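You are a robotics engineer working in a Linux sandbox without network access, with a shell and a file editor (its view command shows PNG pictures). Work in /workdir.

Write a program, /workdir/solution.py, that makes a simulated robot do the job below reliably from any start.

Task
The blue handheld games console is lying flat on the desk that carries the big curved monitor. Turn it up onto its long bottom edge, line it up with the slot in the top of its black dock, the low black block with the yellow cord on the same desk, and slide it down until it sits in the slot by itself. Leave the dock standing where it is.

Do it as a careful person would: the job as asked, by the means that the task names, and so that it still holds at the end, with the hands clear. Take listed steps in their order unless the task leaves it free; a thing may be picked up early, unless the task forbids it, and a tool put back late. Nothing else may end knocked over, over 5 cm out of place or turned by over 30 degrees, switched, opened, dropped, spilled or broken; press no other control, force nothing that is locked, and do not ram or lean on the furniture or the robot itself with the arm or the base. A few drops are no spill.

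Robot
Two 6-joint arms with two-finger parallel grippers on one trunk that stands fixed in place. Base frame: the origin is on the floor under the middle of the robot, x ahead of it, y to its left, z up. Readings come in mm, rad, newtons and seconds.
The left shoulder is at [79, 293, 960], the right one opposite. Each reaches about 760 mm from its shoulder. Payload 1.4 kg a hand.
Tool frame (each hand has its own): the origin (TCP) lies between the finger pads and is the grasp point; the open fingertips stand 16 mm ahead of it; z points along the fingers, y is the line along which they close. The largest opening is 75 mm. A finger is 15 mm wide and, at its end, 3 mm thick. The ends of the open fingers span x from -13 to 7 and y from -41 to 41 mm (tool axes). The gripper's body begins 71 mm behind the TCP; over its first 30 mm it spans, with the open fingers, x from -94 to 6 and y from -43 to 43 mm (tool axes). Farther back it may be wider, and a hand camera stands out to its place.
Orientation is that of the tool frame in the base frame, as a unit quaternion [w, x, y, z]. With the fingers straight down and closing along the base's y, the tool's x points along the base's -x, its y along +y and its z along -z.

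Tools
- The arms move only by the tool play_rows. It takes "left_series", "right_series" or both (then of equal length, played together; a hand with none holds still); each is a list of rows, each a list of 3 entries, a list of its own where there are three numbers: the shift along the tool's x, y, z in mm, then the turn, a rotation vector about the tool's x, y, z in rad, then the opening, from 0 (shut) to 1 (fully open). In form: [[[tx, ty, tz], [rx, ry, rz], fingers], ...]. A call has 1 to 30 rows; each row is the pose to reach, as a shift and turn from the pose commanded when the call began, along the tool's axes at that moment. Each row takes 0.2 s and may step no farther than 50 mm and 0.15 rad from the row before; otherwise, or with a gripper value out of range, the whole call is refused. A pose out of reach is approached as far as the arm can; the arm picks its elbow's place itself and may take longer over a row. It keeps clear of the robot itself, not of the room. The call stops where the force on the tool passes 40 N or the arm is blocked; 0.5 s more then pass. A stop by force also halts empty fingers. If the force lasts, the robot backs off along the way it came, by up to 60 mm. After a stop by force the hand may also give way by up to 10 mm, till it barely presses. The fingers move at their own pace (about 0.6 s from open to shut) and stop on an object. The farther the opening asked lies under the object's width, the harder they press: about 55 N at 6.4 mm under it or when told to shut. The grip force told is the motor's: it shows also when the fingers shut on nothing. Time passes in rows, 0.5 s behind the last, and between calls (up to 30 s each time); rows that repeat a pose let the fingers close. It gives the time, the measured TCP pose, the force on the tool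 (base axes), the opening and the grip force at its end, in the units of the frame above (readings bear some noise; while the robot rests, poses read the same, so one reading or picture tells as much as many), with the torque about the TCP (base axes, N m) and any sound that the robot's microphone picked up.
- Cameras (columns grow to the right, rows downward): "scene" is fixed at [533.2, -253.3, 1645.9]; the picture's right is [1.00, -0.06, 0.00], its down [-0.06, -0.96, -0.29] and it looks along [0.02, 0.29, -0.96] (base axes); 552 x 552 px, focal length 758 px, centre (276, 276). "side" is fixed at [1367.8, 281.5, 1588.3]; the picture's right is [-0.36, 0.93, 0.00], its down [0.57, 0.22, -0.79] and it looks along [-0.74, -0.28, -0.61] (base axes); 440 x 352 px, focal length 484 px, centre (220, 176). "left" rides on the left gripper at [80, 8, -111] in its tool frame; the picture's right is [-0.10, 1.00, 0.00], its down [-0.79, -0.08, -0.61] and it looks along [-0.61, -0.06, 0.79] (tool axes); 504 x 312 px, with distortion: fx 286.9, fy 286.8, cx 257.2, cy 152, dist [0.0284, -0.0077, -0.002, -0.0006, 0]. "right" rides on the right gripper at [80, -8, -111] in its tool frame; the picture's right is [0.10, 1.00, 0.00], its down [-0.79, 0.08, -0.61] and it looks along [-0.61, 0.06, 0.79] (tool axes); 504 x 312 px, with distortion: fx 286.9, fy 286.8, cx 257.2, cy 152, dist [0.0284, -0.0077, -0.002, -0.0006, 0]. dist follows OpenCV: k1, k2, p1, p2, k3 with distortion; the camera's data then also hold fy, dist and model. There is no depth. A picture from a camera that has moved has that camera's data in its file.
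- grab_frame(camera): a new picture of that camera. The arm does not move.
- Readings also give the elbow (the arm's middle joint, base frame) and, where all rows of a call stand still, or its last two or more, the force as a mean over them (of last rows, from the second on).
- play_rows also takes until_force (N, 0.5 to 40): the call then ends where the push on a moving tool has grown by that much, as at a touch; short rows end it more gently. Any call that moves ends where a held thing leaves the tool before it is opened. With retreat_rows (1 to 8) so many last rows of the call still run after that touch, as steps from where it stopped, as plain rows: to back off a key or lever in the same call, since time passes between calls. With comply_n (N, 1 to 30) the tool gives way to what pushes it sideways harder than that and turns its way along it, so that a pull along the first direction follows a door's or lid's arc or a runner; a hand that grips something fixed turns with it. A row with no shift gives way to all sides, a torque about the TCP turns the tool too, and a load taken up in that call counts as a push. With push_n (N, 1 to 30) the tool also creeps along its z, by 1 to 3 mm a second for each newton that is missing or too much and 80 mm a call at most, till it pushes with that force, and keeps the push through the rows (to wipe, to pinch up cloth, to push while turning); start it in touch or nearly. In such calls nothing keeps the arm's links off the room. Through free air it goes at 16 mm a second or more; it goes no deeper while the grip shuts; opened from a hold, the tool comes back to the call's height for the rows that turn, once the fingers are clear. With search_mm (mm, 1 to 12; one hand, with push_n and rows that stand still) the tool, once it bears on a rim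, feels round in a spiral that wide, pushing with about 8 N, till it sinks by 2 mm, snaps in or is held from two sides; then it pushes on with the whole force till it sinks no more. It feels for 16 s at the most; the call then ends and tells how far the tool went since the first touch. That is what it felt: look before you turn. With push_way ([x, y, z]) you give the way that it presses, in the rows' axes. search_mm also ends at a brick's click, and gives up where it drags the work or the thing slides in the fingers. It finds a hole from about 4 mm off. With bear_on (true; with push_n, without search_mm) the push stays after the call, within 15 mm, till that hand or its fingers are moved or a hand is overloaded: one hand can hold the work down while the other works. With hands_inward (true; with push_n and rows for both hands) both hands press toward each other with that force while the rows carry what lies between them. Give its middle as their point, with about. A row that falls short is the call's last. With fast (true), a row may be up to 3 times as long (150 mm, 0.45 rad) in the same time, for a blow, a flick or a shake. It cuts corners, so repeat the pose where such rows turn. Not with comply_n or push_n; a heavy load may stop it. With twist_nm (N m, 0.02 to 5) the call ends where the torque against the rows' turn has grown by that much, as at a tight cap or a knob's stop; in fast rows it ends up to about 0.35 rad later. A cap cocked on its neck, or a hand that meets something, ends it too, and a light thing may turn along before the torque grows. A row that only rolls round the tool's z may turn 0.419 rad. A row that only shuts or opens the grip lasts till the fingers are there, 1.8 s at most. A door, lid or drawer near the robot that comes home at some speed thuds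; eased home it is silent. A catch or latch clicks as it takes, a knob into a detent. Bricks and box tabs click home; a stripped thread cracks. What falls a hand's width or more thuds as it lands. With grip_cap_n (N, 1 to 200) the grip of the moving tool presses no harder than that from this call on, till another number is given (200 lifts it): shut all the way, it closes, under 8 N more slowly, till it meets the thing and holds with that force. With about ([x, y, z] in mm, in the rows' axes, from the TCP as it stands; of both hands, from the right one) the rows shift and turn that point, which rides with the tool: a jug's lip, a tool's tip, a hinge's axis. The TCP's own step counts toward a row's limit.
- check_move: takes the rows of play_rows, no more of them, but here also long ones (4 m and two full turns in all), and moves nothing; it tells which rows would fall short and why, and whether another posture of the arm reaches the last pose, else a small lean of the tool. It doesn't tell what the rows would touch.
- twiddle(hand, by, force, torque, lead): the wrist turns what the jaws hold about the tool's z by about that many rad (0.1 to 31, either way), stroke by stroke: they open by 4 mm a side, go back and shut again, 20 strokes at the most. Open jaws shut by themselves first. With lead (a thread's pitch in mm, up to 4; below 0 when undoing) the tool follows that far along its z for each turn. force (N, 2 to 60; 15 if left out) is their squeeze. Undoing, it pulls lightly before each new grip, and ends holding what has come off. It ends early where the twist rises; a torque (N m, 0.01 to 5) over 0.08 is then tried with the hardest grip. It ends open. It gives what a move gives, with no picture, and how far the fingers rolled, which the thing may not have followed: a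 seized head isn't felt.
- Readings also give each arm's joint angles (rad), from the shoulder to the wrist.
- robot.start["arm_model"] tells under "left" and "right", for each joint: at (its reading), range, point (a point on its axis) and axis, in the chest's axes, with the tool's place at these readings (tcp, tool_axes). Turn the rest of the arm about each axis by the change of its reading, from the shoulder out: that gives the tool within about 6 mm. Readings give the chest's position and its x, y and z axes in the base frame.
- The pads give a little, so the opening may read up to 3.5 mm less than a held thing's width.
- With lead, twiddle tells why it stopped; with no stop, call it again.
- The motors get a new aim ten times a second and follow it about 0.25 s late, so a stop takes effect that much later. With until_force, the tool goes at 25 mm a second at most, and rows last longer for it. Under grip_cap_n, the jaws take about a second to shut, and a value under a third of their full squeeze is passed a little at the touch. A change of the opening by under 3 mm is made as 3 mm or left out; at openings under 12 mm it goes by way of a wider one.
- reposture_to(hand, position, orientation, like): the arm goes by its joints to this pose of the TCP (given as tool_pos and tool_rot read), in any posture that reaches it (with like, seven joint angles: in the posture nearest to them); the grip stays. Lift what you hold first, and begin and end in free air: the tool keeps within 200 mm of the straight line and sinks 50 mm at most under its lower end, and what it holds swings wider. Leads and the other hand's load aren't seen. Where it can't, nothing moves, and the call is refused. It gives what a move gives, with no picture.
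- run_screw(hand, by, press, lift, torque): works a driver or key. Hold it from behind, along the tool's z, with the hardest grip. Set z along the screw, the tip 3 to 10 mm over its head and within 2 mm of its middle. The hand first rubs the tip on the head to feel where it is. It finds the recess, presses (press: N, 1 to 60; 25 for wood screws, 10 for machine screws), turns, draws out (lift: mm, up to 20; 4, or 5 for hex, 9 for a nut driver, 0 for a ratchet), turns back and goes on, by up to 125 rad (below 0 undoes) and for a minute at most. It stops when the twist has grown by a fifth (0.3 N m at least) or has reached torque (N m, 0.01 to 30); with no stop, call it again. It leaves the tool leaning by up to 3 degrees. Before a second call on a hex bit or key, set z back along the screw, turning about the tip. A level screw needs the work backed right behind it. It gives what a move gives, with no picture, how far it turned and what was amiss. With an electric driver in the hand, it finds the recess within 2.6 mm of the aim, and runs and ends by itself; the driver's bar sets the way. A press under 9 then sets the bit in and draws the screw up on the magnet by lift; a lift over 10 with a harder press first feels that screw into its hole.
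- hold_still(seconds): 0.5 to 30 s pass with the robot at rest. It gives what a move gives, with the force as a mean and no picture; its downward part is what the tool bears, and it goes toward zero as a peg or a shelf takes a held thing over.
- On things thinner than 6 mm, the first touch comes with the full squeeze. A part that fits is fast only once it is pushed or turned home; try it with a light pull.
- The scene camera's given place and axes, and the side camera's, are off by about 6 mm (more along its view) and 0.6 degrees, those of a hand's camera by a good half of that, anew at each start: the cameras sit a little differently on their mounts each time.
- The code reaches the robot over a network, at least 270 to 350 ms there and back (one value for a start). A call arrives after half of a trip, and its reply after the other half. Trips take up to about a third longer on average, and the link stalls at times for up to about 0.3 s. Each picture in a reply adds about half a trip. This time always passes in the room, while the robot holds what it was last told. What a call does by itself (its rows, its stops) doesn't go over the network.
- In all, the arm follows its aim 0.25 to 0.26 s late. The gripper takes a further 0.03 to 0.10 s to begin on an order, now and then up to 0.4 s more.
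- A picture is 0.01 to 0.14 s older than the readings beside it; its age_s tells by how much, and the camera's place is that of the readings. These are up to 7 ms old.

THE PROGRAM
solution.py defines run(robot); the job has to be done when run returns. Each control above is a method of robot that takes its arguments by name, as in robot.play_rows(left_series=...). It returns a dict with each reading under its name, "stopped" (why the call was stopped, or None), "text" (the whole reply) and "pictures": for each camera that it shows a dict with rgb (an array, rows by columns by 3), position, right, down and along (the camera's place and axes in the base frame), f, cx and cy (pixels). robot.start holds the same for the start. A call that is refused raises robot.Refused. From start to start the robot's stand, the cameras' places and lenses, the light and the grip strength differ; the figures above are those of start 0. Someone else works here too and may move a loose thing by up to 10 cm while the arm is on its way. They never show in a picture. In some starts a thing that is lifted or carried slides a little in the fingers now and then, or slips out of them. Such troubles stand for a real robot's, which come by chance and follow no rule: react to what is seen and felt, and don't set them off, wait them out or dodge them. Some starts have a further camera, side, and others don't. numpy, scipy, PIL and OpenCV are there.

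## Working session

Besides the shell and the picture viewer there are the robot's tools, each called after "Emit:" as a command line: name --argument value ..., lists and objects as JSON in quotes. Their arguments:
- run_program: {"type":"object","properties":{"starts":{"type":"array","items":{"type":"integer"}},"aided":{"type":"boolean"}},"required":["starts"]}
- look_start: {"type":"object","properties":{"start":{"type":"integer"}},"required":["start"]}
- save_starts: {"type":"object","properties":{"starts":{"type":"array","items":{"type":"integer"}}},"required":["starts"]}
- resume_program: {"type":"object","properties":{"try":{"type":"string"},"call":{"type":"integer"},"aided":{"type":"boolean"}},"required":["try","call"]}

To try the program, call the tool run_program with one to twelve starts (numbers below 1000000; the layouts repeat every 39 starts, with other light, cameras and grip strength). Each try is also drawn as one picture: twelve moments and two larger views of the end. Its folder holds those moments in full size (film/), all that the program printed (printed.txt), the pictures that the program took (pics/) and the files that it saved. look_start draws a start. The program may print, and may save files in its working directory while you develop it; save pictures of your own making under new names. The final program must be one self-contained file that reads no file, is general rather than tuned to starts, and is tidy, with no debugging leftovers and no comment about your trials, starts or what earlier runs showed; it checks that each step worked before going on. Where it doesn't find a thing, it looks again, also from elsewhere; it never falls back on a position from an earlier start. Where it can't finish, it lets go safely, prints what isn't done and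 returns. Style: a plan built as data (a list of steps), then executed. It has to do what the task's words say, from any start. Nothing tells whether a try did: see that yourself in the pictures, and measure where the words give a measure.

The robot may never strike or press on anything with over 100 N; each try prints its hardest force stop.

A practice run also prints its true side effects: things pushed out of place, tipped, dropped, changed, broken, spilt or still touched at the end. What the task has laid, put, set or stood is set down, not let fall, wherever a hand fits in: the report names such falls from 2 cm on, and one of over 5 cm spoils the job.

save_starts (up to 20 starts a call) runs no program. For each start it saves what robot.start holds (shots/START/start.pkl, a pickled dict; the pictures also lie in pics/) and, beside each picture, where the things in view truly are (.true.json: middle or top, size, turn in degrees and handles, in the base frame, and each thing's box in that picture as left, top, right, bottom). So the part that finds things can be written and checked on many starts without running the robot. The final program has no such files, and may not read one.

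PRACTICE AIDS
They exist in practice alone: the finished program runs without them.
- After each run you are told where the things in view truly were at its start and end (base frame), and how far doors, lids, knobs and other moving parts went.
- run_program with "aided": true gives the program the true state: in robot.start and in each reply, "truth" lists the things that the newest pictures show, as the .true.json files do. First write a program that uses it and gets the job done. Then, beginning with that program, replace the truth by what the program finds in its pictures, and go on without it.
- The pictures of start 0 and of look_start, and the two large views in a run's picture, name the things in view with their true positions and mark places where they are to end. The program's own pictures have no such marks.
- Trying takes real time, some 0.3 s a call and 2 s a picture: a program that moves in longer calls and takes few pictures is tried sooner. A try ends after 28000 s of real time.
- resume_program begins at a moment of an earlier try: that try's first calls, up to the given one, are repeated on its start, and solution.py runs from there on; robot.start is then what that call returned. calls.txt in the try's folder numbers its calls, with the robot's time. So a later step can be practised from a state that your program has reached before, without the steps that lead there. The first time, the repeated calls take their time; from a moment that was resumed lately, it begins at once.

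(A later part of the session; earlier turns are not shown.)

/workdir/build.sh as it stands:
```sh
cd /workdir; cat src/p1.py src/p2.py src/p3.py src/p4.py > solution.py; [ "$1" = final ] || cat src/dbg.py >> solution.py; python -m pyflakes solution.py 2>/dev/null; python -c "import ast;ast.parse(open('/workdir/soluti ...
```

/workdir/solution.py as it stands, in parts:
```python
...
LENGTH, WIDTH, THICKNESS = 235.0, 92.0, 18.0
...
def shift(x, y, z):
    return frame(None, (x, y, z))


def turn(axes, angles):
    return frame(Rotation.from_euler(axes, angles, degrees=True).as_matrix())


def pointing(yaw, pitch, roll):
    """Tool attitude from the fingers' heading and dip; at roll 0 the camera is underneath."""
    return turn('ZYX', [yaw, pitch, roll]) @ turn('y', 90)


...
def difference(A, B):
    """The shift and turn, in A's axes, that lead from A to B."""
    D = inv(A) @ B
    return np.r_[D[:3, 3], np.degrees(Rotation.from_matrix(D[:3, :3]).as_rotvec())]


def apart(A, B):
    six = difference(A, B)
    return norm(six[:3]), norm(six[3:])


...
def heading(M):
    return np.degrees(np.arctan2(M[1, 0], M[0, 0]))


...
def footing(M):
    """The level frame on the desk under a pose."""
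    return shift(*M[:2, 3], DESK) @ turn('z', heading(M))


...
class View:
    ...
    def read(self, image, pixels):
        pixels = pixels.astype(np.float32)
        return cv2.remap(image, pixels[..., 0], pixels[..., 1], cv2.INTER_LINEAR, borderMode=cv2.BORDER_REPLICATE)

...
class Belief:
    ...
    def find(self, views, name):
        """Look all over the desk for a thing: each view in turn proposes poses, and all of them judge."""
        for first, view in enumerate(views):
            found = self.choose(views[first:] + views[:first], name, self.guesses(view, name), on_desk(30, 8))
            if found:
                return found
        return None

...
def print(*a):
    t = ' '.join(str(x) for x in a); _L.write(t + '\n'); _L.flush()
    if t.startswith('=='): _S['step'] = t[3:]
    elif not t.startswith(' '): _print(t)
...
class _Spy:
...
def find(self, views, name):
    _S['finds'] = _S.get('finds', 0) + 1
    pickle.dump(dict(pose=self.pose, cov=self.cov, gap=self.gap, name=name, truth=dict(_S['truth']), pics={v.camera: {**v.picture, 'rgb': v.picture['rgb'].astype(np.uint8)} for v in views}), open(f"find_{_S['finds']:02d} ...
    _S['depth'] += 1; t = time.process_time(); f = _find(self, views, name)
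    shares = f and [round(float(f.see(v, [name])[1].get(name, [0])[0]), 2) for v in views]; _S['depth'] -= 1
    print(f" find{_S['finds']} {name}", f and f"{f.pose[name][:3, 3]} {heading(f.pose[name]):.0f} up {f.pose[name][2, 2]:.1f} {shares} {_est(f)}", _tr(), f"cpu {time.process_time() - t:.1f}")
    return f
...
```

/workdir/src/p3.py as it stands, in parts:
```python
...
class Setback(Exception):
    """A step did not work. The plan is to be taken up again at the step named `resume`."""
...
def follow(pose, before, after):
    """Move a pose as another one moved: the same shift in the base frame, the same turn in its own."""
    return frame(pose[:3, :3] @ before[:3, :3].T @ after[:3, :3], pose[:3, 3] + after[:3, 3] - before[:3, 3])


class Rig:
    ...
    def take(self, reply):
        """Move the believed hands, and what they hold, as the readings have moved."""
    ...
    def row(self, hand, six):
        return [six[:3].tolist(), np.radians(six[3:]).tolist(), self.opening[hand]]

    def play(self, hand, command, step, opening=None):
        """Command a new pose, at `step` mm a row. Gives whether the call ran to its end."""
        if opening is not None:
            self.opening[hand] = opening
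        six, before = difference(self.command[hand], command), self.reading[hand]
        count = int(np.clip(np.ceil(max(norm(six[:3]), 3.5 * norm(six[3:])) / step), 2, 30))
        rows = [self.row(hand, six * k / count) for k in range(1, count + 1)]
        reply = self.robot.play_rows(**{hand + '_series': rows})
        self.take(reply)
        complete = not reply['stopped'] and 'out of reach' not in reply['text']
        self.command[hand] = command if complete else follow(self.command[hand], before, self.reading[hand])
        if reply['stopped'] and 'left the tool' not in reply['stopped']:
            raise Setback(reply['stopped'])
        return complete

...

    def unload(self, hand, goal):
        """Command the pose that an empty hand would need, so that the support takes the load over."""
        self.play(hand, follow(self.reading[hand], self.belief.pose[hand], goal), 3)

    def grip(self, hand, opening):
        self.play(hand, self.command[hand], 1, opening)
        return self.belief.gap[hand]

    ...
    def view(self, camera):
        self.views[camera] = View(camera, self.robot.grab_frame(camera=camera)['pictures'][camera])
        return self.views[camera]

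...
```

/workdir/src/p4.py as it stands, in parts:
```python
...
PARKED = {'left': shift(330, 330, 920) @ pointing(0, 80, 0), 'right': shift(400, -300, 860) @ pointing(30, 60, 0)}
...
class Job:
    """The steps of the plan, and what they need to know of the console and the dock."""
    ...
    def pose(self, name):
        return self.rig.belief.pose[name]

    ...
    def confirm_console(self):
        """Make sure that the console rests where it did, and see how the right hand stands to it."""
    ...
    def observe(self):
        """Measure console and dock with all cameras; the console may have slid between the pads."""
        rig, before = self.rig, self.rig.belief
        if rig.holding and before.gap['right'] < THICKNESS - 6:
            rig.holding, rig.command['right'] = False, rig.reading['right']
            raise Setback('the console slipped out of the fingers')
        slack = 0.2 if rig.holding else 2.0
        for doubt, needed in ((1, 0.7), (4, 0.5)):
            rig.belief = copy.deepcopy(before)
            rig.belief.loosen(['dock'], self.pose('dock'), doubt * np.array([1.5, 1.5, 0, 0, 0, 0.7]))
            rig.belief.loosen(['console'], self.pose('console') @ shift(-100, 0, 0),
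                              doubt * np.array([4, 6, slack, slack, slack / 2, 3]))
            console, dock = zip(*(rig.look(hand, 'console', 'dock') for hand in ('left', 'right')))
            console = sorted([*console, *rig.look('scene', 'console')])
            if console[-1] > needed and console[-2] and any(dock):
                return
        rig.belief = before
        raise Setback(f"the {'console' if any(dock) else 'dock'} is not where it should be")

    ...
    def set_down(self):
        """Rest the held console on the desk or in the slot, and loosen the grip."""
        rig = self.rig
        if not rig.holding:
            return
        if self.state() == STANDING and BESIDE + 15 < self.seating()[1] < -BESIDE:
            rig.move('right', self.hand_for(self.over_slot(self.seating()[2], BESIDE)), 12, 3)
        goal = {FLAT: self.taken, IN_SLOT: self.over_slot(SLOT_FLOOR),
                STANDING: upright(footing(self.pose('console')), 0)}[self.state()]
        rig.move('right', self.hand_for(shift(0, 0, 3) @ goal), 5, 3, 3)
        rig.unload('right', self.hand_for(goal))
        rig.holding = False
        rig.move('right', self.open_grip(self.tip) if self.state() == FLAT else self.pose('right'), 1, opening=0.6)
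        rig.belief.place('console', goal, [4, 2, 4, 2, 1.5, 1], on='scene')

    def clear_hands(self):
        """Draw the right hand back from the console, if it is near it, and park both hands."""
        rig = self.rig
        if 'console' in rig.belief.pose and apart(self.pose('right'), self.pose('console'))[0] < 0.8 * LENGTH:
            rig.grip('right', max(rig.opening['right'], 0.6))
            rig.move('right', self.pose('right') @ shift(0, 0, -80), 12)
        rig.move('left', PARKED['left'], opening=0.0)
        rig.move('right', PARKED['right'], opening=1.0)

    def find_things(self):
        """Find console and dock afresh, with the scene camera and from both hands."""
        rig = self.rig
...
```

```bash
cd /workdir; grep -h "STOP" runs/01[2-8]_start*/log.txt | sed 's/.*STOP/STOP/' | sort | uniq -c; grep -l STOP runs/01[2-8]_start*/log.txt; f(){ grep -v "^  #[0-9]* \(left\|right\)" $1 | sed 's/ dock \[.*//; s/ q4.*t / t /' | cut -c1-215; }; f runs/018_start2/log.txt | awk '/== slide it to/{f=1} f' | head -16
```

```text
      3 STOP stopped in row 4 (right hand): the held thing left the tool; the commanded pose is now the measured one  
      1 STOP stopped in row 7 (right hand): the held thing left the tool; the commanded pose is now the measured one  
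runs/014_start26/log.txt
runs/015_start10/log.txt
runs/015_start2/log.txt
runs/016_start2/log.txt
== slide it to the desk's edge
   right at [ 540. -115.  798.] cmd [201.9  94.8 -69.3] moved [198.7  94.7 -69.8] off [-1.4 -0.8  2.6] [-0.1 -0.1  0.4] F [-7.7, -3.6, 2.2] gap 56.0 t 20.0   
  #0 scene cons:0.94/17 EST [-108.3 -228.9    9.1] ypr [-28.  -0.  -0.] grip [56.3  7.4 64.8] [ 54.3  12.7 -71.7] TRUE [-107.2 -227.3    9. ] yaw -28 tilt 90 foot 0
  #1 scene cons:0.94/17 EST [-108.3 -228.7    9.1] ypr [-27.9  -0.   -0. ] grip [56.3  7.3 64.9] [ 54.3  12.7 -71.7] TRUE [-107.2 -227.3    9. ] yaw -28 tilt 90 foot 0
   right at [ 579. -107.  776.] cmd [ 35.2 -14.6 -22.6] moved [ 37.7 -11.9 -21.1] off [1.1 1.9 4.1] [-0.2 -0.3  0.7] F [-5.2, -3.0, 1.7] gap 56.0 t 22.7   
   right at [ 601. -103.  768.] cmd [ -2.5  -2.7 -41.5] moved [21.5 -6.7 -8.3] off [25.1 -2.1 37.3] [-1.3 -6.7  0.5] F [-5.1, -1.0, 6.8] gap 56.0 t 25.4   
   right at [ 602. -108.  768.] cmd [-7.8 -3.  -0. ] moved [-1.  -5.1  0.1] off [31.8 -4.2 37.4] [-1.8 -7.9  0.2] F [3.4, 0.8, 3.0] gap 56.0 t 26.6   
   right at [ 597. -110.  769.] cmd [-6.8  2.1 -0.1] moved [-6.   0.7  0.3] off [32.6 -5.6 37.8] [-2.  -8.4 -0.1] F [4.7, 2.1, 1.8] gap 56.0 t 27.8   
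   right at [ 593. -111.  773.] cmd [32.6 -5.6 52.8] moved [-4.1  1.2  4.7] off [ -4.1   1.2 -10.3] [-0.2  1.3  0. ] F [4.6, 1.8, -3.8] gap 56.0 t 32.9   
   right at [ 536. -113.  816.] cmd [-53.   28.2  40. ] moved [-50.9  25.5  42.8] off [-2.1 -1.5 -7.5] [0.1 1.3 0.2] F [6.6, 2.4, -3.6] gap 56.0 t 34.3   
   right at [ 402. -288.  878.] cmd [-202.3  -94.1   57.6] moved [-200.4  -92.2   62. ] off [-0.2  0.4 -3.1] [ 0.2  0.5 -0.3] F [-1.5, 0.6, -1.5] gap 56.0 t 36.9   
   left at [ 394.  195. 1000.] cmd [ 0.8 -5.5  3.7] moved [ 2.  -6.5  0.9] off [ 1.   0.6 -1.4] [0.5 0.3 0.4] F [6.5, -2.1, 4.2] gap 75.0 t 38.6   
   right at [ 391. -182. 1016.] cmd [ 41.  100.  135.5] moved [ 39.9  98.9 137.8] off [-1.4 -0.8 -0.7] [ 0.1 -0.3  0.3] F [-6.8, -2.7, -4.7] gap 75.0 t 40.9   
 find4 console [ 587.1 -117.   729. ] -0 up 1.0 [0.93, 0.86, 0.84]  TRUE [-106.4 -227.7    9. ] yaw -28 tilt 90 foot 0
 find5
   right at [ 412. -288.  872.] cmd [ -35.2 -103.6 -148.7] moved [ -31.  -103.3 -144.4] off [ 2.8 -0.6  3.6] [-0.3 -0.1 -0.2] F [-0.8, 0.6, 2.8] gap 75.0 t 46.7   
```

```bash
cd /workdir; grep -n "complete\|stopped" old/src_014/p3.py; head -5 runs/018_start0/calls.txt | cut -c1-300; ls runs/018_start0 | grep -v see_ ; ls runs/018_start0/film; cd dev; python dumps.py 3 0.85 018_start0:33,34,35,41,42,43; sed -n '/t 101.6/,/t 115.2/p' ../runs/018_start0/log.txt | cut -c1-200
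```

```text
66:        complete = not reply['stopped'] and 'out of reach' not in reply['text']
67:        self.command[hand] = command if complete else follow(self.command[hand], before, self.reading[hand])
68:        return complete
1 3.8 s play_rows
2 6.5 s play_rows
3 6.9 s grab_frame
4 9.1 s play_rows
5 11.4 s play_rows
calls.txt
film
film.png
find_01.pkl
find_02.pkl
find_03.pkl
log.txt
pics
printed.txt
solution.py
00_0s.png
01_18s.png
02_40s.png
03_55s.png
04_69s.png
05_88s.png
06_103s.png
07_114s.png
08_138s.png
09_160s.png
10_178s.png
11_194s.png
   right at [ 511. -109.  816.] cmd [ 8.2 -2.1  8.9] moved [ 9.2 -1.3  7.2] off [-28.2   5.  -39.3] [1.2 7.9 0.9] F [0.7, 0.8, -7.1] gap 17.8 q4 -0.12 t 101.6   
  #33 left  cons:0.93/43 dock:0.90/129 EST [-102.1 -170.3   65.7] ypr [-25.9   0.7 -89.3] grip [ 1.9 -9.6  0.3] [ 0.5  1.4 -0.2] TRUE [-100.8 -168.4   67. ] yaw -26 tilt 1 foot 19 dock [628.0, 85.0] 2
  #34 right cons:0.82/36 dock:0.60/63 EST [-101.9 -169.7   66.1] ypr [-25.9   0.6 -89.3] grip [-1.1 -8.4  0.2] [ 0.4  1.8 -0.2] TRUE [-100.8 -168.4   67. ] yaw -26 tilt 1 foot 20 dock [628.0, 85.0] 28
  #35 scene cons:0.63/47 EST [-101.7 -169.5   66.3] ypr [-25.9   0.4 -89.3] grip [-0.8 -8.4  0.2] [ 0.4  2.  -0.2] TRUE [-100.8 -168.4   67. ] yaw -26 tilt 1 foot 20 dock [628.0, 85.0] 28.0
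  #36 left  dock:0.90/130 EST [-101.4 -169.8   66.4] ypr [-25.8   0.4 -89.3] grip [-0.8 -8.4  0.2] [ 0.4  2.  -0.2] TRUE [-100.8 -168.4   67. ] yaw -26 tilt 1 foot 20 dock [628.0, 85.0] 28.0
  #37 left  dock:0.57/86 EST [101.6 169.7  66.2] ypr [154.2   0.4 -89.3] grip [-0.8 -8.4  0.2] [ 0.4  2.  -0.2] TRUE [-100.8 -168.4   67. ] yaw -26 tilt 1 foot 20 dock [628.0, 85.0] 28.0
   right at [569. -48. 871.] cmd [87.3 36.2  8.8] moved [79.3 26.9 54.1] off [-36.2  -4.2   6. ] [-2.   8.3 -3.9] F [-21.3, -6.8, 15.2] gap 21.5 q4 0.14 t 106.6   
   right at [607. -29. 828.] cmd [  8.    9.2 -45.3] moved [ 42.9  -0.9 -42.4] off [ -1.3 -14.4   8.8] [-1.8 -0.3 -3.2] F [-5.5, -3.8, 4.0] gap 17.8 q4 -0.17 t 108.2   
   right at [586. -26. 829.] cmd [-34.9  10.2  -2.9] moved [-17.7  11.9   0.8] off [ 15.9 -12.7  12.5] [-1.5 -4.4 -1.9] F [4.8, 1.7, -2.4] gap 17.8 q4 -0.06 t 110.1   
  #38 left  cons:0.36/11 dock:0.74/107 EST [  0.8 -87.1  59.8] ypr [ -0.    3.  -89.6] grip [ -0.4 -13.5   0.3] [ 0.4 -1.8 -0.2] TRUE [ 10.5 -99.6  48. ] yaw -5 tilt 6 foot -1 dock [628.0, 85.0] 28.0
  #39 right cons:0.42/27 dock:0.64/106 EST [  8.3 -93.9  54.3] ypr [ -1.6   2.7 -87.8] grip [ -0.5 -23.8   1. ] [ 0.2 -7.9 -0.3] TRUE [ 10.5 -99.6  48. ] yaw -5 tilt 6 foot -1 dock [628.0, 85.0] 28.0
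  #40 scene cons:MISS EST [  8.3 -93.9  54.3] ypr [ -1.6   2.7 -87.8] grip [ -0.5 -23.8   1. ] [ 0.2 -7.9 -0.3] TRUE [ 10.5 -99.6  48. ] yaw -5 tilt 6 foot -1 dock [628.0, 85.0] 28.0
  #41 left  cons:0.62/20 dock:0.74/106 EST [  9.9 -96.   49.5] ypr [ -2.4   0.2 -89.3] grip [  1.6 -35.4   0.7] [ 0.3 -2.  -0.3] TRUE [ 10.5 -99.6  48. ] yaw -5 tilt 6 foot -1 dock [628.0, 85.0] 28.0
  #42 right cons:0.33/22 dock:0.78/130 EST [  9.3 -92.4  51.6] ypr [ -0.4  -0.3 -89.6] grip [  4.2 -39.3   0.8] [ 0.1 -2.6 -0.5] TRUE [ 10.5 -99.6  48. ] yaw -5 tilt 6 foot -1 dock [628.0, 85.0] 28.0
  #43 scene cons:MISS EST [  9.3 -92.4  51.6] ypr [ -0.4  -0.3 -89.6] grip [  4.2 -39.3   0.8] [ 0.1 -2.6 -0.5] TRUE [ 10.5 -99.6  48. ] yaw -5 tilt 6 foot -1 dock [628.0, 85.0] 28.0
Could not bring it to the dock: the console has slid in the fingers.
== set it down
   right at [585. -26. 828.] cmd [ 0.3  0.4 -1.7] moved [-1.   0.7 -0.6] off [ 14.6 -12.4  13.6] [-1.2 -4.1 -1.9] F [0.5, -1.1, 1.3] gap 17.8 q4 -0.05 t 115.2   
```

View /workdir/dev/a.jpg

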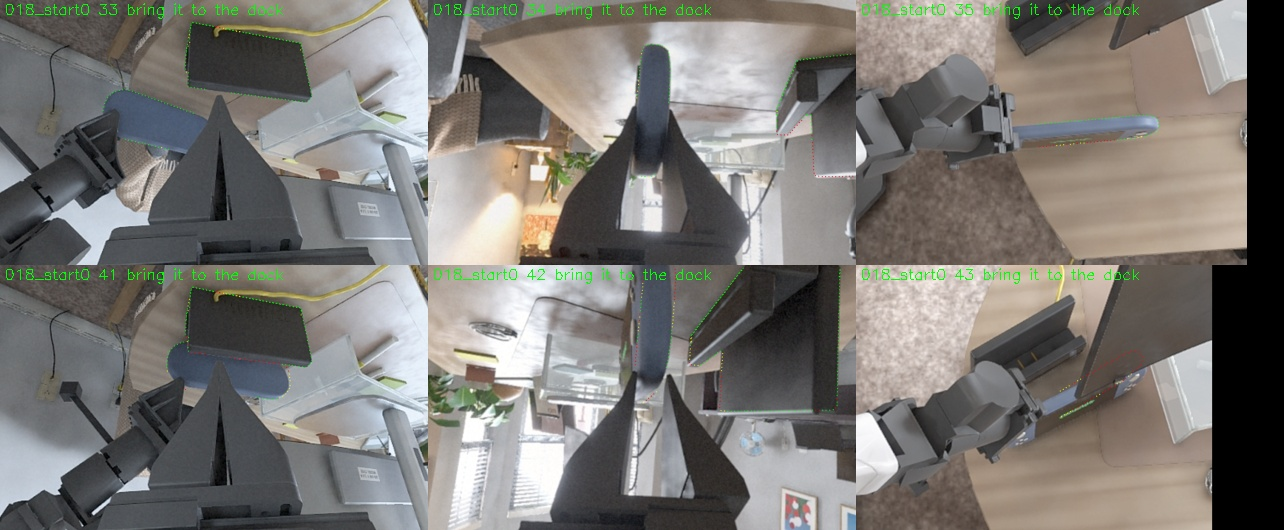

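```bash
cd /workdir; f(){ grep -v "^  #[0-9]* \(left\|right\)" $1 | sed 's/ q4.*t / t /' | cut -c1-235; }; f runs/018_start3/log.txt | awk '/== line it/{f=1} f' | grep -v "^   left" | head -64;  echo; awk '/FAULT/{f=1} f' runs/018_start2/log.txt | sed 's/ dock \[.*//; s/ q4.*t / t /' | cut -c1-215 | head -32
```

```text
== line it up with the slot
   right at [525.  84. 862.] cmd [-4.5 49.9 -4.8] moved [-4.6 50.   7.3] off [-20.9  -2.8 -33.1] [-1.1  6.6  0.6] F [-5.0, -4.6, -2.8] gap 17.8 t 115.0   
   right at [525.  83. 854.] cmd [  0.1  -0.1 -12.1] moved [-1.3 -0.8 -7.9] off [-22.2  -3.5 -28.9] [-1.2  6.5  0.7] F [-2.4, -2.7, -2.9] gap 17.8 t 116.2   
   right at [525.  83. 847.] cmd [ 1.4  0.7 -4.2] moved [ 0.3  0.4 -6.9] off [-23.3  -3.8 -31.5] [-1.5  6.9  0.8] F [-4.5, -5.2, -2.2] gap 17.8 t 117.5   
  #49 scene cons:0.76/24 EST [-19.1 -10.8 105.5] ypr [ -0.    0.1 -90.9] grip [ 9.6  4.7 -0.3] [-0.2 -0.4  0.3] TRUE [-18.2 -10.7 104. ] yaw 0 tilt 1 foot 58 dock [628.0, 135.0] 28.0
   right at [520.  91. 843.] cmd [-1.  10.6 -5.8] moved [-0.2  8.8 -4. ] off [-22.5  -5.7 -29.8] [-1.4  6.9  0.6] F [-3.3, -2.8, -1.9] gap 17.8 t 120.6   
   right at [520.  93. 843.] cmd [-0.8  1.8 -1.8] moved [ 0.5  1.9 -0.3] off [-21.3  -5.6 -28.3] [-1.3  6.7  0.5] F [0.7, -0.3, -2.0] gap 17.8 t 121.9   
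   right at [520.  94. 844.] cmd [-1.2 -0.1 -1.5] moved [1.2 1.  1.3] off [-18.8  -4.4 -25.5] [-1.1  6.   0.5] F [1.0, 0.4, -2.8] gap 17.8 t 123.1   
  #52 scene cons:0.82/25 EST [-17.3   0.5 103.6] ypr [  0.   -0.6 -90.1] grip [ 9.8  4.5 -0.4] [-0.2 -0.4  0.2] TRUE [-16.1  -0.5 102. ] yaw 0 tilt 1 foot 54 dock [628.0, 135.0] 28.0
== slide it down
   right at [519.  93. 832.] cmd [ -0.9  -0.5 -12.9] moved [ -2.3  -0.3 -12.5] off [-20.2  -4.2 -25. ] [-1.3  6.1  0.6] F [0.0, -0.6, -1.9] gap 17.8 t 126.6   
  #55 scene cons:0.78/24 EST [-19.8   0.3  90.5] ypr [  0.1  -0.1 -90.3] grip [10.1  4.7 -0.4] [-0.2 -0.2  0.2] TRUE [-18.4  -0.4  89. ] yaw 0 tilt 1 foot 43 dock [628.0, 135.0] 28.0
   right at [520.  92. 811.] cmd [  6.3  -0.3 -13.8] moved [  0.6  -1.2 -20.6] off [-25.8  -5.2 -31.8] [-1.7  7.1  0.5] F [-5.7, -4.0, -2.2] gap 17.8 t 130.1   
  #58 scene cons:0.94/18 EST [-20.3   0.4  67.5] ypr [  0.    0.7 -90.6] grip [11.   4.4 -0.3] [-0.2  0.7  0.1] TRUE [-18.4  -0.4  67. ] yaw 0 tilt 1 foot 19 dock [628.0, 135.0] 28.0
   right at [524.  95. 802.] cmd [ 5.8 -0.5 -9.8] moved [ 5.7  0.6 -9.2] off [-25.9  -4.1 -31.2] [-1.9  7.   0.3] F [-5.2, -4.6, -1.7] gap 17.8 t 133.5   
  #61 scene cons:0.62/10 EST [-14.6   2.3  60.2] ypr [  0.1  -0.7 -90.3] grip [11.5  4.  -0.2] [-0.2  1.5  0.1] TRUE [-12.9   1.2  59. ] yaw 0 tilt 1 foot 12 dock [628.0, 135.0] 28.0
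   right at [524.  96. 802.] cmd [-24.   -6.3 -32.2] moved [-0.   0.6 -0.5] off [-2.   2.8  0.5] [ 0.2 -0.1  0.3] F [1.2, 2.5, -1.4] gap 17.8 t 139.0   
  #64 scene cons:0.71/11 EST [-14.1   3.   60.6] ypr [  0.3  -0.1 -89.8] grip [11.8  4.9 -0.2] [-0.1  1.3  0. ] TRUE [-12.5   2.1  59. ] yaw 0 tilt 1 foot 11 dock [628.0, 135.0] 28.0
== let go
   right at [522.  94. 798.] cmd [-3.  0.  0.] moved [-3.  -1.  -3.9] off [-2.   1.8 -3.4] [0.1 0.5 0.3] F [5.0, 4.7, -1.2] gap 26.7 t 142.0   
   right at [484.  69. 794.] cmd [-45.    0.3   0. ] moved [-45.2  -3.4  -3.8] off [-2.2 -1.9 -7.3] [-0.1  1.1  0.1] F [7.5, 6.5, -4.1] gap 26.7 t 144.1   
   right at [462.   6. 837.] cmd [-50.3 -49.6  40. ] moved [-49.4 -45.6  42.7] off [-1.2  2.1 -4.6] [-0.3  1.  -0.1] F [3.7, 3.7, -1.4] gap 74.6 t 146.0   
== check the seat
  #67 scene cons:0.68/18 EST [-13.7   1.7  59.4] ypr [  0.9  -0.5 -89.8] grip [-88.5 -33.8 -46.5] [1.  2.7 0.4] TRUE [-12.9   1.2  58. ] yaw 1 tilt 0 foot 12 dock [628.0, 135.0] 28.0
Could not check the seat: the console does not sit in the middle of the slot.
== set it down
== clear the hands
   right at [ 393. -292.  873.] cmd [-199.3 -232.3   37.3] moved [-199.7 -231.    36.7] off [-2.3  3.  -5.9] [ 0.4  0.6 -0.3] F [1.6, 1.3, -3.0] gap 74.6 t 153.5   
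== find the console and the dock
   right at [ 385. -186. 1018.] cmd [ 43.1 100.5 140.5] moved [ 42.8  98.3 145.1] off [-2.6  0.8 -1.2] [ 0.  -0.3  0.2] F [-6.0, -1.8, -4.4] gap 74.6 t 158.3   
 find4 console [621.2 135.4 778. ] 29 up 0.0 [0.82, 0.61, 0.82]  TRUE [-12.9   1.2  58. ] yaw 1 tilt 0 foot 12 dock [628.0, 135.0] 28.0 cpu 1.7
 find5 dock [633.5 139.7 720. ] 28 up 1.0 [0.85, 0.66, 0.98] EST [-12.8   1.5  58.1] ypr [  0.9  -0.  -90.1] grip [-252.5 -217.3 -171.3] [ 2.4 23.5  7.7] TRUE [-12.9   1.2  58. ] yaw 1 tilt 0 foot 12 dock [628.0, 135.0] 28.0 cpu 1.6
  #70 scene cons:0.79/32 EST [-12.8   2.2  58.6] ypr [  1.4  -0.7 -90.1] grip [-252.  -221.4 -169.6] [ 2.7 24.1  8.3] TRUE [-12.9   1.2  58. ] yaw 1 tilt 0 foot 12 dock [628.0, 135.0] 28.0
   right at [ 400. -294.  877.] cmd [ -40.2 -100.8 -147.6] moved [ -37.7 -102.8 -141.2] off [-0.1 -1.3  5.3] [-0.4 -0.1 -0.2] F [-1.1, 1.1, 2.3] gap 74.6 t 166.6   
== watch the dock
== approach
   right at [482.  66. 875.] cmd [241.5 278.5  -2.1] moved [241.2 279.4  -1.9] off [-0.6 -0.6  5.5] [ 0.2 -0.6  0.2] F [-1.4, -2.4, 0.7] gap 74.6 t 173.5   
  #74 scene cons:0.80/17 EST [-15.    1.4  59. ] ypr [  1.7  -0.9 -90.2] grip [-43.5 -76.2   2.2] [-0.3 -0.5  0.5] TRUE [-12.9   1.2  58. ] yaw 1 tilt 0 foot 12 dock [628.0, 135.0] 28.0
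  #75 scene cons:0.78/17 EST [-13.7   1.5  59. ] ypr [  1.3  -0.9 -90.1] grip [-44.8 -76.2   0.9] [-0.6 -0.5  0.2] TRUE [-12.9   1.2  58. ] yaw 1 tilt 0 foot 12 dock [628.0, 135.0] 28.0
   right at [499.  85. 858.] cmd [ 24.1   6.  -18.5] moved [ 24.6   8.3 -17.1] off [-0.1  1.8  6.9] [ 0.2 -1.1 -0.2] F [-7.4, -6.0, 0.2] gap 74.6 t 176.2   
  #77 scene cons:0.80/16 EST [-18.4   1.5  58.9] ypr [  1.4  -0.9 -90.1] grip [-16.6 -62.4   2.6] [ 0.4 -0.5  0.3] TRUE [-12.9   1.2  58. ] yaw 1 tilt 0 foot 12 dock [628.0, 135.0] 28.0
  #78 scene cons:0.74/16 EST [-13.6   1.5  58.9] ypr [  1.3  -0.9 -90.1] grip [-21.3 -62.4   2.3] [ 0.2 -0.6  0.2] TRUE [-12.9   1.2  58. ] yaw 1 tilt 0 foot 12 dock [628.0, 135.0] 28.0
== take hold
   right at [508.  83. 797.] cmd [  9.7  -4.9 -56.8] moved [  6.7  -5.7 -60.5] off [-3.   1.   3.2] [ 0.2  0.2 -0.3] F [-3.4, -3.0, 0.9] gap 74.6 t 179.3   
   right at [511.  86. 801.] cmd [3.  0.8 3.7] moved [4.  1.4 3.5] off [-2.   1.6  3. ] [0.3 0.3 0.1] F [-5.6, -4.6, 2.1] gap 74.6 t 180.7   
   right at [520.  91. 807.] cmd [8.5 1.1 2.4] moved [10.3  0.5  6.1] off [-0.2  1.   6.6] [ 0.5 -0.7 -0.3] F [-7.6, -5.6, 1.0] gap 74.6 t 182.4   
   right at [518.  91. 803.] cmd [-1.7  0.6 -3.7] moved [-1.2  0.4 -3.8] off [0.4 0.8 6.5] [ 0.4 -0.9 -0.3] F [-5.5, -3.5, 1.4] gap 74.6 t 183.7   
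   right at [518.  92. 802.] cmd [-0.8  1.1 -1.4] moved [ 0.1  0.8 -0.7] off [1.3 0.6 7.1] [ 0.5 -0.7 -0.3] F [-6.2, -4.8, 1.6] gap 33.9 t 185.5   
   right at [520.  91. 803.] cmd [0. 0. 0.] moved [ 0.8 -1.7  0.4] off [ 2.1 -1.1  7.5] [ 0.1 -0.9 -0.6] F [-0.9, -0.3, 1.4] gap 17.8 t 187.0   
  #85 scene cons:0.42/8 EST [-11.3   2.4  59.2] ypr [  0.9   0.2 -90.4] grip [-0.1  3.  -1.1] [-0.2 -0.1 -0.3] TRUE [-12.5   0.5  58. ] yaw 1 tilt 0 foot 12 dock [627.0, 139.0] 31.0
== slide it down
   right at [524.  92. 802.] cmd [ 7.9 -0.6 -0.5] moved [ 4.5 -0.2 -0.7] off [-1.2 -0.7  7.4] [-0.2 -0.6 -0.1] F [-7.8, -6.9, 1.6] gap 17.8 t 190.0   
  #88 scene cons:0.48/9 EST [-6.7  2.3 58.7] ypr [  0.9   0.1 -90.2] grip [ 0.5  2.8 -1. ] [-0.2  0.2 -0.3] TRUE [-7.5  1.  58. ] yaw 1 tilt 0 foot 12 dock [627.0, 139.0] 31.0
   right at [526.  94. 803.] cmd [ 3.4 -1.2  6.5] moved [ 2.2 -0.1  1.2] off [-2.4  0.4  2.1] [-0.2  0.2  0.5] F [-6.3, -5.5, 0.4] gap 17.8 t 193.4   
  #91 scene cons:0.66/12 EST [-5.4  2.8 58.8] ypr [  1.1  -0.2 -90.1] grip [ 1.6  1.  -0.8] [-0.1  1.1 -0.3] TRUE [-6.2  1.4 58. ] yaw 1 tilt 0 foot 12 dock [627.0, 139.0] 31.0
== let go
   right at [526.  94. 803.] cmd [-3.  -0.1  0. ] moved [0.1 0.5 0.3] off [0.7 1.  2.4] [-0.2  0.1  0.4] F [-0.2, 0.0, 0.3] gap 26.9 t 196.4   
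   right at [486.  68. 793.] cmd [-45.   -1.3   0. ] moved [-47.2  -4.5 -10. ] off [-1.5 -2.1 -7.6] [-0.4  1.3  0.4] F [4.8, 4.2, -3.3] gap 26.9 t 198.5   
   right at [465.   3. 836.] cmd [-48.5 -51.5  40. ] moved [-49.  -47.8  42.7] off [-2.   1.6 -4.9] [-0.   1.  -0.2] F [5.4, 3.6, -1.8] gap 74.6 t 200.3   
== check the seat
  #94 scene cons:0.73/26 EST [-6.6  3.1 59.2] ypr [  1.8  -0.8 -90.2] grip [-97.5 -34.1 -43.3] [-0.5  3.3  0.1] TRUE [-6.2  1.4 58. ] yaw 1 tilt 0 foot 12 dock [627.0, 139.0] 31.0
Done: the console sits in its dock.

FAULT drop at TRUE [-7.6  0.6 80. ] yaw 0 tilt 1 foot 33
after 17.9 TRUE [-20.1   2.7  58. ] yaw -1 tilt 0 foot 12
  #42 left  cons:MISS dock:0.67/98 EST [ 3.5  4.3 96.9] ypr [ -0.   -3.  -89.1] grip [-0.4 -2.3  0.3] [ 1.1 -0.9 -0.2] TRUE [-20.1   2.7  58. ] yaw -1 tilt 0 foot 12
  #43 right cons:MISS dock:0.66/45 EST [ 4.2  4.8 97.4] ypr [  0.3  -3.1 -89.1] grip [-0.4 -2.2  0.3] [ 1.  -0.9 -0.2] TRUE [-20.1   2.7  58. ] yaw -1 tilt 0 foot 12
  #44 scene cons:0.48/17 EST [ 4.1  4.5 95.3] ypr [  0.2  -2.6 -89. ] grip [-0.5 -3.2  0.3] [ 1.  -1.5 -0.2] TRUE [-20.1   2.7  58. ] yaw -1 tilt 0 foot 12
  #45 left  cons:0.86/42 dock:0.73/99 EST [-21.1   4.9  59.9] ypr [  0.   -0.9 -89.3] grip [ 22.9 -34.5   0.2] [ 1.  -2.9 -0.1] TRUE [-20.1   2.7  58. ] yaw -1 tilt 0 foot 12
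  #46 right cons:0.82/50 dock:0.66/46 EST [-21.    6.   60.7] ypr [  0.2  -1.  -89.7] grip [ 24.8 -34.3  -1.1] [ 0.6 -3.1  0.1] TRUE [-20.1   2.7  58. ] yaw -1 tilt 0 foot 12
  #47 scene cons:0.67/9 EST [-21.    6.   60.7] ypr [  0.2  -1.  -89.7] grip [ 24.8 -34.3  -1.1] [ 0.6 -3.1  0.1] TRUE [-20.1   2.7  58. ] yaw -1 tilt 0 foot 12
   right at [483. 105. 842.] cmd [-7.  -5.3 -0.2] moved [-0.5 -1.9  0.7] off [ -5.5  -0.2 -19.1] [-0.9  2.5  0.3] F [4.3, 5.4, -0.3] gap 17.9 t 128.1   
  #48 left  cons:0.88/44 dock:0.70/93 EST [-22.4   3.8  59.5] ypr [ -0.1  -1.  -89.8] grip [ 25.6 -36.1  -1.1] [ 0.6 -3.1  0.1] TRUE [-20.9   3.2  58. ] yaw -1 tilt 0 foot 12
  #49 right cons:0.85/50 dock:0.64/44 EST [-22.4   5.3  60.6] ypr [ -0.   -0.9 -89.8] grip [ 25.1 -34.8  -1.2] [ 0.4 -3.2  0.2] TRUE [-20.9   3.2  58. ] yaw -1 tilt 0 foot 12
  #50 scene cons:0.52/7 EST [-22.3   5.3  60.6] ypr [ -0.   -0.9 -89.8] grip [ 25.1 -34.8  -1.2] [ 0.4 -3.2  0.2] TRUE [-20.9   3.2  58. ] yaw -1 tilt 0 foot 12
   right at [479.  99. 844.] cmd [-6.  -5.1 -0.2] moved [-5.8 -3.2  1.2] off [ -5.3   1.7 -17.7] [-0.7  2.   0.4] F [3.5, 3.8, 0.7] gap 17.7 t 131.3   
  #51 left  cons:0.87/44 dock:0.68/94 EST [-29.1   1.7  60.6] ypr [ -0.   -0.5 -89.8] grip [ 25.8 -35.4  -1.2] [ 0.4 -3.2  0.2] TRUE [-27.3  -0.2  59. ] yaw -1 tilt 1 foot 12
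  #52 right cons:0.80/47 dock:0.62/43 EST [-29.    2.3  61. ] ypr [ -0.1  -0.5 -89.8] grip [ 25.2 -35.   -1.2] [ 0.3 -3.2  0.2] TRUE [-27.3  -0.2  59. ] yaw -1 tilt 1 foot 12
  #53 scene cons:MISS EST [-29.    2.3  61. ] ypr [ -0.1  -0.5 -89.8] grip [ 25.2 -35.   -1.2] [ 0.3 -3.2  0.2] TRUE [-27.3  -0.2  59. ] yaw -1 tilt 1 foot 12
   right at [480.  98. 842.] cmd [ -3.1  -0.6 -20. ] moved [-0.3 -1.  -1.6] off [-2.5  1.3  0.7] [0.4 0.1 0.1] F [-4.2, -4.0, -0.1] gap 17.7 t 135.2   
  #54 left  cons:0.84/43 dock:0.69/95 EST [-29.    1.3  61.1] ypr [  0.1  -0.2 -89.6] grip [ 24.8 -32.8  -1.2] [ 0.3 -2.9  0.2] TRUE [-27.3  -0.2  59. ] yaw -1 tilt 1 foot 11
  #55 right cons:0.85/50 dock:0.67/42 EST [-28.8   1.5  61.2] ypr [  0.   -0.1 -89.6] grip [ 24.8 -32.9  -1.2] [ 0.3 -2.9  0.2] TRUE [-27.3  -0.2  59. ] yaw -1 tilt 1 foot 11
  #56 scene cons:MISS EST [-28.8   1.5  61.2] ypr [  0.   -0.1 -89.6] grip [ 24.8 -32.9  -1.2] [ 0.3 -2.9  0.2] TRUE [-27.3  -0.2  59. ] yaw -1 tilt 1 foot 11
== let go
   right at [480.  99. 843.] cmd [-3.  0.  0.] moved [0.7 0.7 0.6] off [1.2 2.  1.3] [ 0.4 -0.2  0.2] F [2.2, 1.5, -0.3] gap 26.8 t 138.2   
   right at [440.  75. 834.] cmd [-45.    0.7   0. ] moved [-46.9  -2.9  -8.4] off [-0.7 -1.7 -7.1] [-0.3  0.9  0.2] F [3.8, 4.3, -1.6] gap 26.8 t 140.3   
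   right at [420.  12. 879.] cmd [-50.8 -49.2  40. ] moved [-47.  -45.9  44.9] off [ 3.1  1.6 -2.3] [ 0.1 -0.1 -0.3] F [3.4, 5.1, -1.6] gap 75.0 t 142.1   
== check the seat
  #57 left  cons:0.89/58 dock:0.68/94 EST [-29.2   0.8  59.7] ypr [ -0.1   0.  -90.2] grip [-67.1 -71.1 -51.4] [ 0.3 -3.3  0.5] TRUE [-28.2   0.3  58. ] yaw 0 tilt 0 foot 12
  #58 right cons:0.59/37 dock:0.74/71 EST [-29.2   0.3  59.4] ypr [  0.2  -0.2 -90. ] grip [-67.3 -73.  -47.7] [ 1.1 -2.6  0.7] TRUE [-28.2   0.3  58. ] yaw 0 tilt 0 foot 12
  #59 scene cons:0.92/12 EST [-29.2   0.3  59.4] ypr [  0.2  -0.3 -90. ] grip [-67.3 -73.  -47.6] [ 1.1 -2.6  0.7] TRUE [-28.2   0.3  58. ] yaw 0 tilt 0 foot 12
Could not check the seat: the console does not sit in the middle of the slot.
== set it down
== clear the hands
   left at [336. 324. 928.] cmd [-44.5 135.2 -21.5] moved [-42.9 131.9 -19.1] off [ 2.3 -2.9  0.1] [-0.2 -0.1 -0.6] F [3.2, -0.2, 1.4] gap 0.0 t 145.8   
```

```bash
cd /workdir; python - <<'EOF'
p=open('src/p3.py').read()
a=p.index('    def play(self'); b=p.index('    def unload')
p=p[:a]+'''    def play(self, hand, command, step, opening=None, **options):
        """Command a new pose, at `step` mm a row. Gives whether the call ran to its end."""
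        if opening is not None:
            self.opening[hand] = opening
        six, before = difference(self.command[hand], command), self.reading[hand]
        count = int(np.clip(np.ceil(max(norm(six[:3]), 3.5 * norm(six[3:])) / step), 2, 30))
        rows = [self.row(hand, six * k / count) for k in range(1, count + 1)]
        reply = self.robot.play_rows(**{hand + '_series': rows}, **options)
        self.take(reply)
        if reply['stopped']:
            self.command[hand] = self.reading[hand]
            if 'left the tool' not in reply['stopped']:
                raise Setback(reply['stopped'])
            return False
        short = 'out of reach' in reply['text']
        self.command[hand] = follow(self.command[hand], before, self.reading[hand]) if short else command
        return not short

    def move(self, hand, goal, step=28, tries=1, within=1.5, opening=None):
        """Bring the hand's true pose to `goal`, adding what the soft joints leave over up to `tries` times.

        A hand that is left far off has met something or lost its load, and is not pushed on.
        """
        for _ in range(tries):
            complete = self.play(hand, follow(self.command[hand], self.belief.pose[hand], goal), step, opening)
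            mm, degrees = apart(self.belief.pose[hand], goal)
            if not complete or mm > 30 or max(mm, 3 * degrees) < within:
                break

'''+p[b:]
open('src/p3.py','w').write(p)
p=open('src/p4.py').read()
p=p.replace("            rig.holding, rig.command['right'] = False, rig.reading['right']\n","            rig.holding = False\n")
p=p.replace("""        rig.move('right', PARKED['right'], opening=1.0)

    def find_things""","""        rig.move('right', PARKED['right'], opening=1.0)
        rig.command = dict(rig.reading)

    def find_things""")
open('src/p4.py','w').write(p)
EOF
cat > dev/h_drag.py <<'EOF'


# ---- harness: drag trials
def _trial(job, mode, way, twist, pitch):
    rig = job.rig; start = footing(job.pose('console')); spot = start @ shift(-55, 0, THICKNESS)
    touch = spot @ pointing(0, pitch, 0) @ shift(0, 0, -18)
    rig.move('right', shift(-30, 0, 50) @ touch, opening=0.7)
    job.confirm_console(); c0 = _S['truth']['handheld console']
    rig.move('right', shift(0, 0, 5) @ touch, 12, 2, 4)
    end = shift(*way, 0) @ spot @ turn('z', twist) @ inv(spot) @ touch
    if mode == 'own':
        rig.move('right', shift(-15, 0, -70) @ touch, 6)
        for _ in range(3):
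            g = end.copy(); g[2, 3] = job.pose('right')[2, 3]
            g[:3, :3] = turn('z', heading(inv(job.pose('right') @ turn('y', -90)) @ end @ turn('y', -90)) * 0 + (twist if _ == 0 else 0))[:3, :3] @ job.pose('right')[:3, :3]
            rig.move('right', g, 5)
        rig.unload('right', shift(0, 0, 10) @ job.pose('right'))
    else:
        down = (job.pose('right')[:3, :3].T @ [0, 0, -1]).tolist()
        six = difference(job.pose('right'), shift(0, 0, 5) @ end)
        rows = [rig.row('right', six * 0)] * 10 + [rig.row('right', six * k / 17) for k in range(1, 18)] + [rig.row('right', six)] * 3
        r = rig.robot.play_rows(right_series=rows, push_n=15, push_way=down); rig.take(r)
        print(r['text'][:600].replace('\n', ' | ')); rig.command['right'] = rig.reading['right']
        rig.grip('right', 0.7)
    rig.move('right', shift(-40, 0, 50) @ job.pose('right')); rig.move('right', PARKED['right']); rig.command = dict(rig.reading)
    f = rig.belief.find([rig.view('scene'), rig.view('left')], 'console'); rig.belief = f
    c1 = _S['truth']['handheld console']
    print(mode, way, twist, pitch, '->', np.array(c1['centre']) - c0['centre'], c1['yaw'] - c0['yaw'])
def run(robot):
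    job = Job(_Spy(robot)); job.clear_hands(); job.find_things()
    mode = 'own' if int(abs(robot.start['right_tool_pos'][0]) * 10) % 7 in (3, 6) else 'push'
    _trial(job, mode, (50, 0), 0, 70)
    _trial(job, mode, (0, 40), 15, 70)
    _trial(job, mode, (-40, -40), -15, 70)
EOF
sh build.sh; cat dev/h_drag.py >> solution.py
```

```text
(no output)
```

Emit:
run_program --starts '[0,1,2,3]' --aided true

```text
start 0: the program ran to its end; ended at 99 s after 47 calls; force stops 0; side effects: none; picture: runs/019_start0/film.png
truly, at the start (base frame, mm): handheld console middle [640.0, -166.0, 729.0], turned 0.0 degrees; console dock slot top [628.0, 85.0, 732.0], turned 28.0 degrees; console dock middle [628.0, 85.0, 770.0], turned 28.0 degrees; curved monitor power button middle [719.0, -11.0, 901.0], slid to -0.0 (shut 0.0, open 2.0)
truly, at the end (base frame, mm): handheld console middle [712.0, -130.0, 729.0], turned -5.0 degrees; console dock slot top [628.0, 85.0, 732.0], turned 28.0 degrees; console dock middle [628.0, 85.0, 770.0], turned 28.0 degrees; curved monitor power button middle [719.0, -11.0, 901.0], slid to -0.0 (shut 0.0, open 2.0)
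truly, parts that move: curved monitor power button slides from 0 (shut) to 2 (open) mm: -0 at the start, -0 to -0 on the way, -0 at the end
own (50, 0) 0 70 -> [51.  7.  0.] 1.0
own (0, 40) 15 70 -> [21. 29.  0.] -6.0
own (-40, -40) -15 70 -> [0. 0. 0.] 0.0

start 1: the program ran to its end; ended at 75 s after 38 calls; force stops 0; side effects: none; picture: runs/019_start1/film.png
truly, at the start (base frame, mm): handheld console middle [640.0, -66.0, 729.0], turned 0.0 degrees; console dock slot top [628.0, 185.0, 732.0], turned 28.0 degrees; console dock middle [628.0, 185.0, 770.0], turned 28.0 degrees
truly, at the end (base frame, mm): handheld console middle [667.0, -59.0, 729.0], turned 1.0 degrees; console dock slot top [628.0, 185.0, 732.0], turned 28.0 degrees; console dock middle [628.0, 185.0, 770.0], turned 28.0 degrees
clock: 32.9 | left_tool_pos: [389.7, 203.5, 1002.6] | left_tool_rot: [0.178, 0.21, 0.961, -0.037] | left_contact_force: [-1.3, 1.0, -1.0] | left_ft_torque: [0.0, 0.0, 0.0] | left_finger_gap: 75.1 | left_finger_force: 0.0 | left_joint angles: [0.279, 0.105, 0.0, 1.627, 1.049, 1.52, -0.141] | left_elbow: [106.0, 286.9, 1222.9] | right_tool_pos: [597.7, -55.0, 755.9] | right_tool_rot: [0.209, -0.019, 0.978, 0.016] | right_contact_force: [-2.9, -0.1, 12.8] | right_ft_torque: [-0.27, 0.03, -0.13] | right_finger_gap: 52.9 | right_finger_force: 0.1 | right_joint angles: [0.44, 1.482, 0.0, 0.288, 0.974, 1.709, 0.372] | right_elbow: 
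push (50, 0) 0 70 -> [13.  3.  0.] 0.0
clock: 51.2 | left_tool_pos: [390.0, 203.3, 1002.8] | left_tool_rot: [0.178, 0.21, 0.961, -0.037] | left_contact_force: [-2.1, 0.6, -1.2] | left_ft_torque: [0.04, -0.02, 0.02] | left_finger_gap: 75.1 | left_finger_force: 0.1 | left_joint angles: [0.279, 0.105, 0.0, 1.625, 1.049, 1.52, -0.143] | left_elbow: [106.0, 286.9, 1222.9] | right_tool_pos: [593.7, -51.0, 755.4] | right_tool_rot: [0.206, -0.039, 0.978, 0.012] | right_contact_force: [-2.5, -0.2, 11.5] | right_ft_torque: [-0.12, 0.11, -0.1] | right_finger_gap: 52.9 | right_finger_force: 0.2 | right_joint angles: [0.452, 1.484, 0.0, 0.284, 0.981, 1.71, 0.342] | right_elbo
push (0, 40) 15 70 -> [8. 2. 0.] 1.0
clock: 68.6 | left_tool_pos: [390.1, 203.1, 1002.8] | left_tool_rot: [0.178, 0.211, 0.96, -0.038] | left_contact_force: [-0.5, 0.5, -0.9] | left_ft_torque: [-0.01, -0.03, 0.05] | left_finger_gap: 75.1 | left_finger_force: 0.1 | left_joint angles: [0.279, 0.106, 0.0, 1.623, 1.049, 1.52, -0.143] | left_elbow: [106.0, 286.9, 1222.9] | right_tool_pos: [581.1, -53.5, 756.3] | right_tool_rot: [0.182, -0.033, 0.983, 0.011] | right_contact_force: [-6.6, -1.9, 8.5] | right_ft_torque: [-0.19, 0.04, -0.04] | right_finger_gap: 52.9 | right_finger_force: 0.0 | right_joint angles: [0.452, 1.426, 0.0, 0.391, 0.979, 1.696, 0.363] | right_el
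push (-40, -40) -15 70 -> [6. 2. 0.] 0.0

start 2: the program ran to its end; ended at 109 s after 48 calls; force stops 0; side effects: none; picture: runs/019_start2/film.png
truly, at the start (base frame, mm): handheld console middle [590.0, -116.0, 729.0], turned 0.0 degrees; console dock slot top [578.0, 135.0, 732.0], turned 28.0 degrees; console dock middle [578.0, 135.0, 770.0], turned 28.0 degrees; curved monitor power button middle [669.0, 39.0, 901.0], slid to -0.0 (shut 0.0, open 2.0)
truly, at the end (base frame, mm): handheld console middle [650.0, -125.0, 729.0], turned 8.0 degrees; console dock slot top [578.0, 135.0, 732.0], turned 28.0 degrees; console dock middle [578.0, 135.0, 770.0], turned 28.0 degrees; curved monitor power button middle [669.0, 39.0, 901.0], slid to -0.0 (shut 0.0, open 2.0)
truly, parts that move: curved monitor power button slides from 0 (shut) to 2 (open) mm: -0 at the start, -0 to -0 on the way, -0 at the end
own (50, 0) 0 70 -> [54.  6.  0.] 0.0
own (0, 40) 15 70 -> [17. 29.  0.] -1.0
own (-40, -40) -15 70 -> [-11. -44.   0.] 9.0

start 3: the program ran to its end; ended at 84 s after 40 calls; force stops 0; side effects: none; picture: runs/019_start3/film.png
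truly, at the start (base frame, mm): handheld console middle [640.0, -116.0, 729.0], turned 0.0 degrees; console dock slot top [628.0, 135.0, 732.0], turned 28.0 degrees; console dock middle [628.0, 135.0, 770.0], turned 28.0 degrees; curved monitor power button middle [719.0, 39.0, 901.0], slid to -0.0 (shut 0.0, open 2.0)
truly, at the end (base frame, mm): handheld console middle [594.0, -119.0, 729.0], turned 9.0 degrees; console dock slot top [628.0, 135.0, 732.0], turned 28.0 degrees; console dock middle [628.0, 135.0, 770.0], turned 28.0 degrees; curved monitor power button middle [719.0, 39.0, 901.0], slid to -0.0 (shut 0.0, open 2.0)
truly, parts that move: curved monitor power button slides from 0 (shut) to 2 (open) mm: -0 at the start, -0 to -0 on the way, -0 at the end
clock: 30.6 | left_tool_pos: [388.3, 202.4, 1003.3] | left_tool_rot: [0.178, 0.214, 0.96, -0.039] | left_contact_force: [-2.5, 0.9, -0.8] | left_ft_torque: [0.01, -0.03, 0.02] | left_finger_gap: 75.0 | left_finger_force: 0.0 | left_joint angles: [0.281, 0.099, 0.0, 1.628, 1.051, 1.517, -0.148] | left_elbow: [105.0, 286.9, 1223.1] | right_tool_pos: [639.1, -95.8, 770.4] | right_tool_rot: [0.253, 0.005, 0.967, 0.029] | right_contact_force: [-3.1, -0.1, 16.2] | right_ft_torque: [-0.28, 0.29, -0.12] | right_finger_gap: 53.0 | right_finger_force: 0.1 | right_joint angles: [0.347, 1.477, 0.0, 0.271, 0.894, 1.688, 0.328] | right_el
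push (50, 0) 0 70 -> [21.  4.  0.] 0.0
clock: 53.9 | left_tool_pos: [388.5, 202.1, 1003.6] | left_tool_rot: [0.178, 0.214, 0.96, -0.039] | left_contact_force: [-0.9, 1.2, -0.8] | left_mean force: [-2.1, 0.73, -1.47] | left_ft_torque: [0.02, -0.03, 0.01] | left_finger_gap: 75.0 | left_finger_force: 0.0 | left_joint angles: [0.283, 0.101, 0.0, 1.625, 1.051, 1.517, -0.148] | left_elbow: [105.0, 286.9, 1223.1] | right_tool_pos: [645.2, -71.1, 769.9] | right_tool_rot: [0.283, -0.113, 0.952, 0.033] | right_contact_force: [-1.2, -3.6, 15.9] | right_mean force: [-0.91, -3.5, 15.86] | right_ft_torque: [0.2, 0.36, 0.06] | right_finger_gap: 52.6 | right_finger_force: 0.0 | ri
push (0, 40) 15 70 -> [-12.  28.   0.] 5.0
clock: 77.5 | left_tool_pos: [388.9, 201.7, 1003.8] | left_tool_rot: [0.179, 0.215, 0.959, -0.039] | left_contact_force: [-1.7, 0.6, -0.8] | left_mean force: [-1.74, 0.57, -0.57] | left_ft_torque: [0.01, -0.02, -0.02] | left_finger_gap: 75.0 | left_finger_force: 0.1 | left_joint angles: [0.283, 0.103, 0.0, 1.623, 1.052, 1.517, -0.148] | left_elbow: [105.0, 286.9, 1223.1] | right_tool_pos: [585.8, -78.3, 760.4] | right_tool_rot: [0.27, 0.075, 0.958, 0.062] | right_contact_force: [-2.4, 5.9, 17.6] | right_mean force: [-1.06, 5.03, 17.32] | right_ft_torque: [-0.67, 0.37, -0.1] | right_finger_gap: 52.6 | right_finger_force: 0.1 | 
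push (-40, -40) -15 70 -> [-55. -35.   0.] 4.0
```

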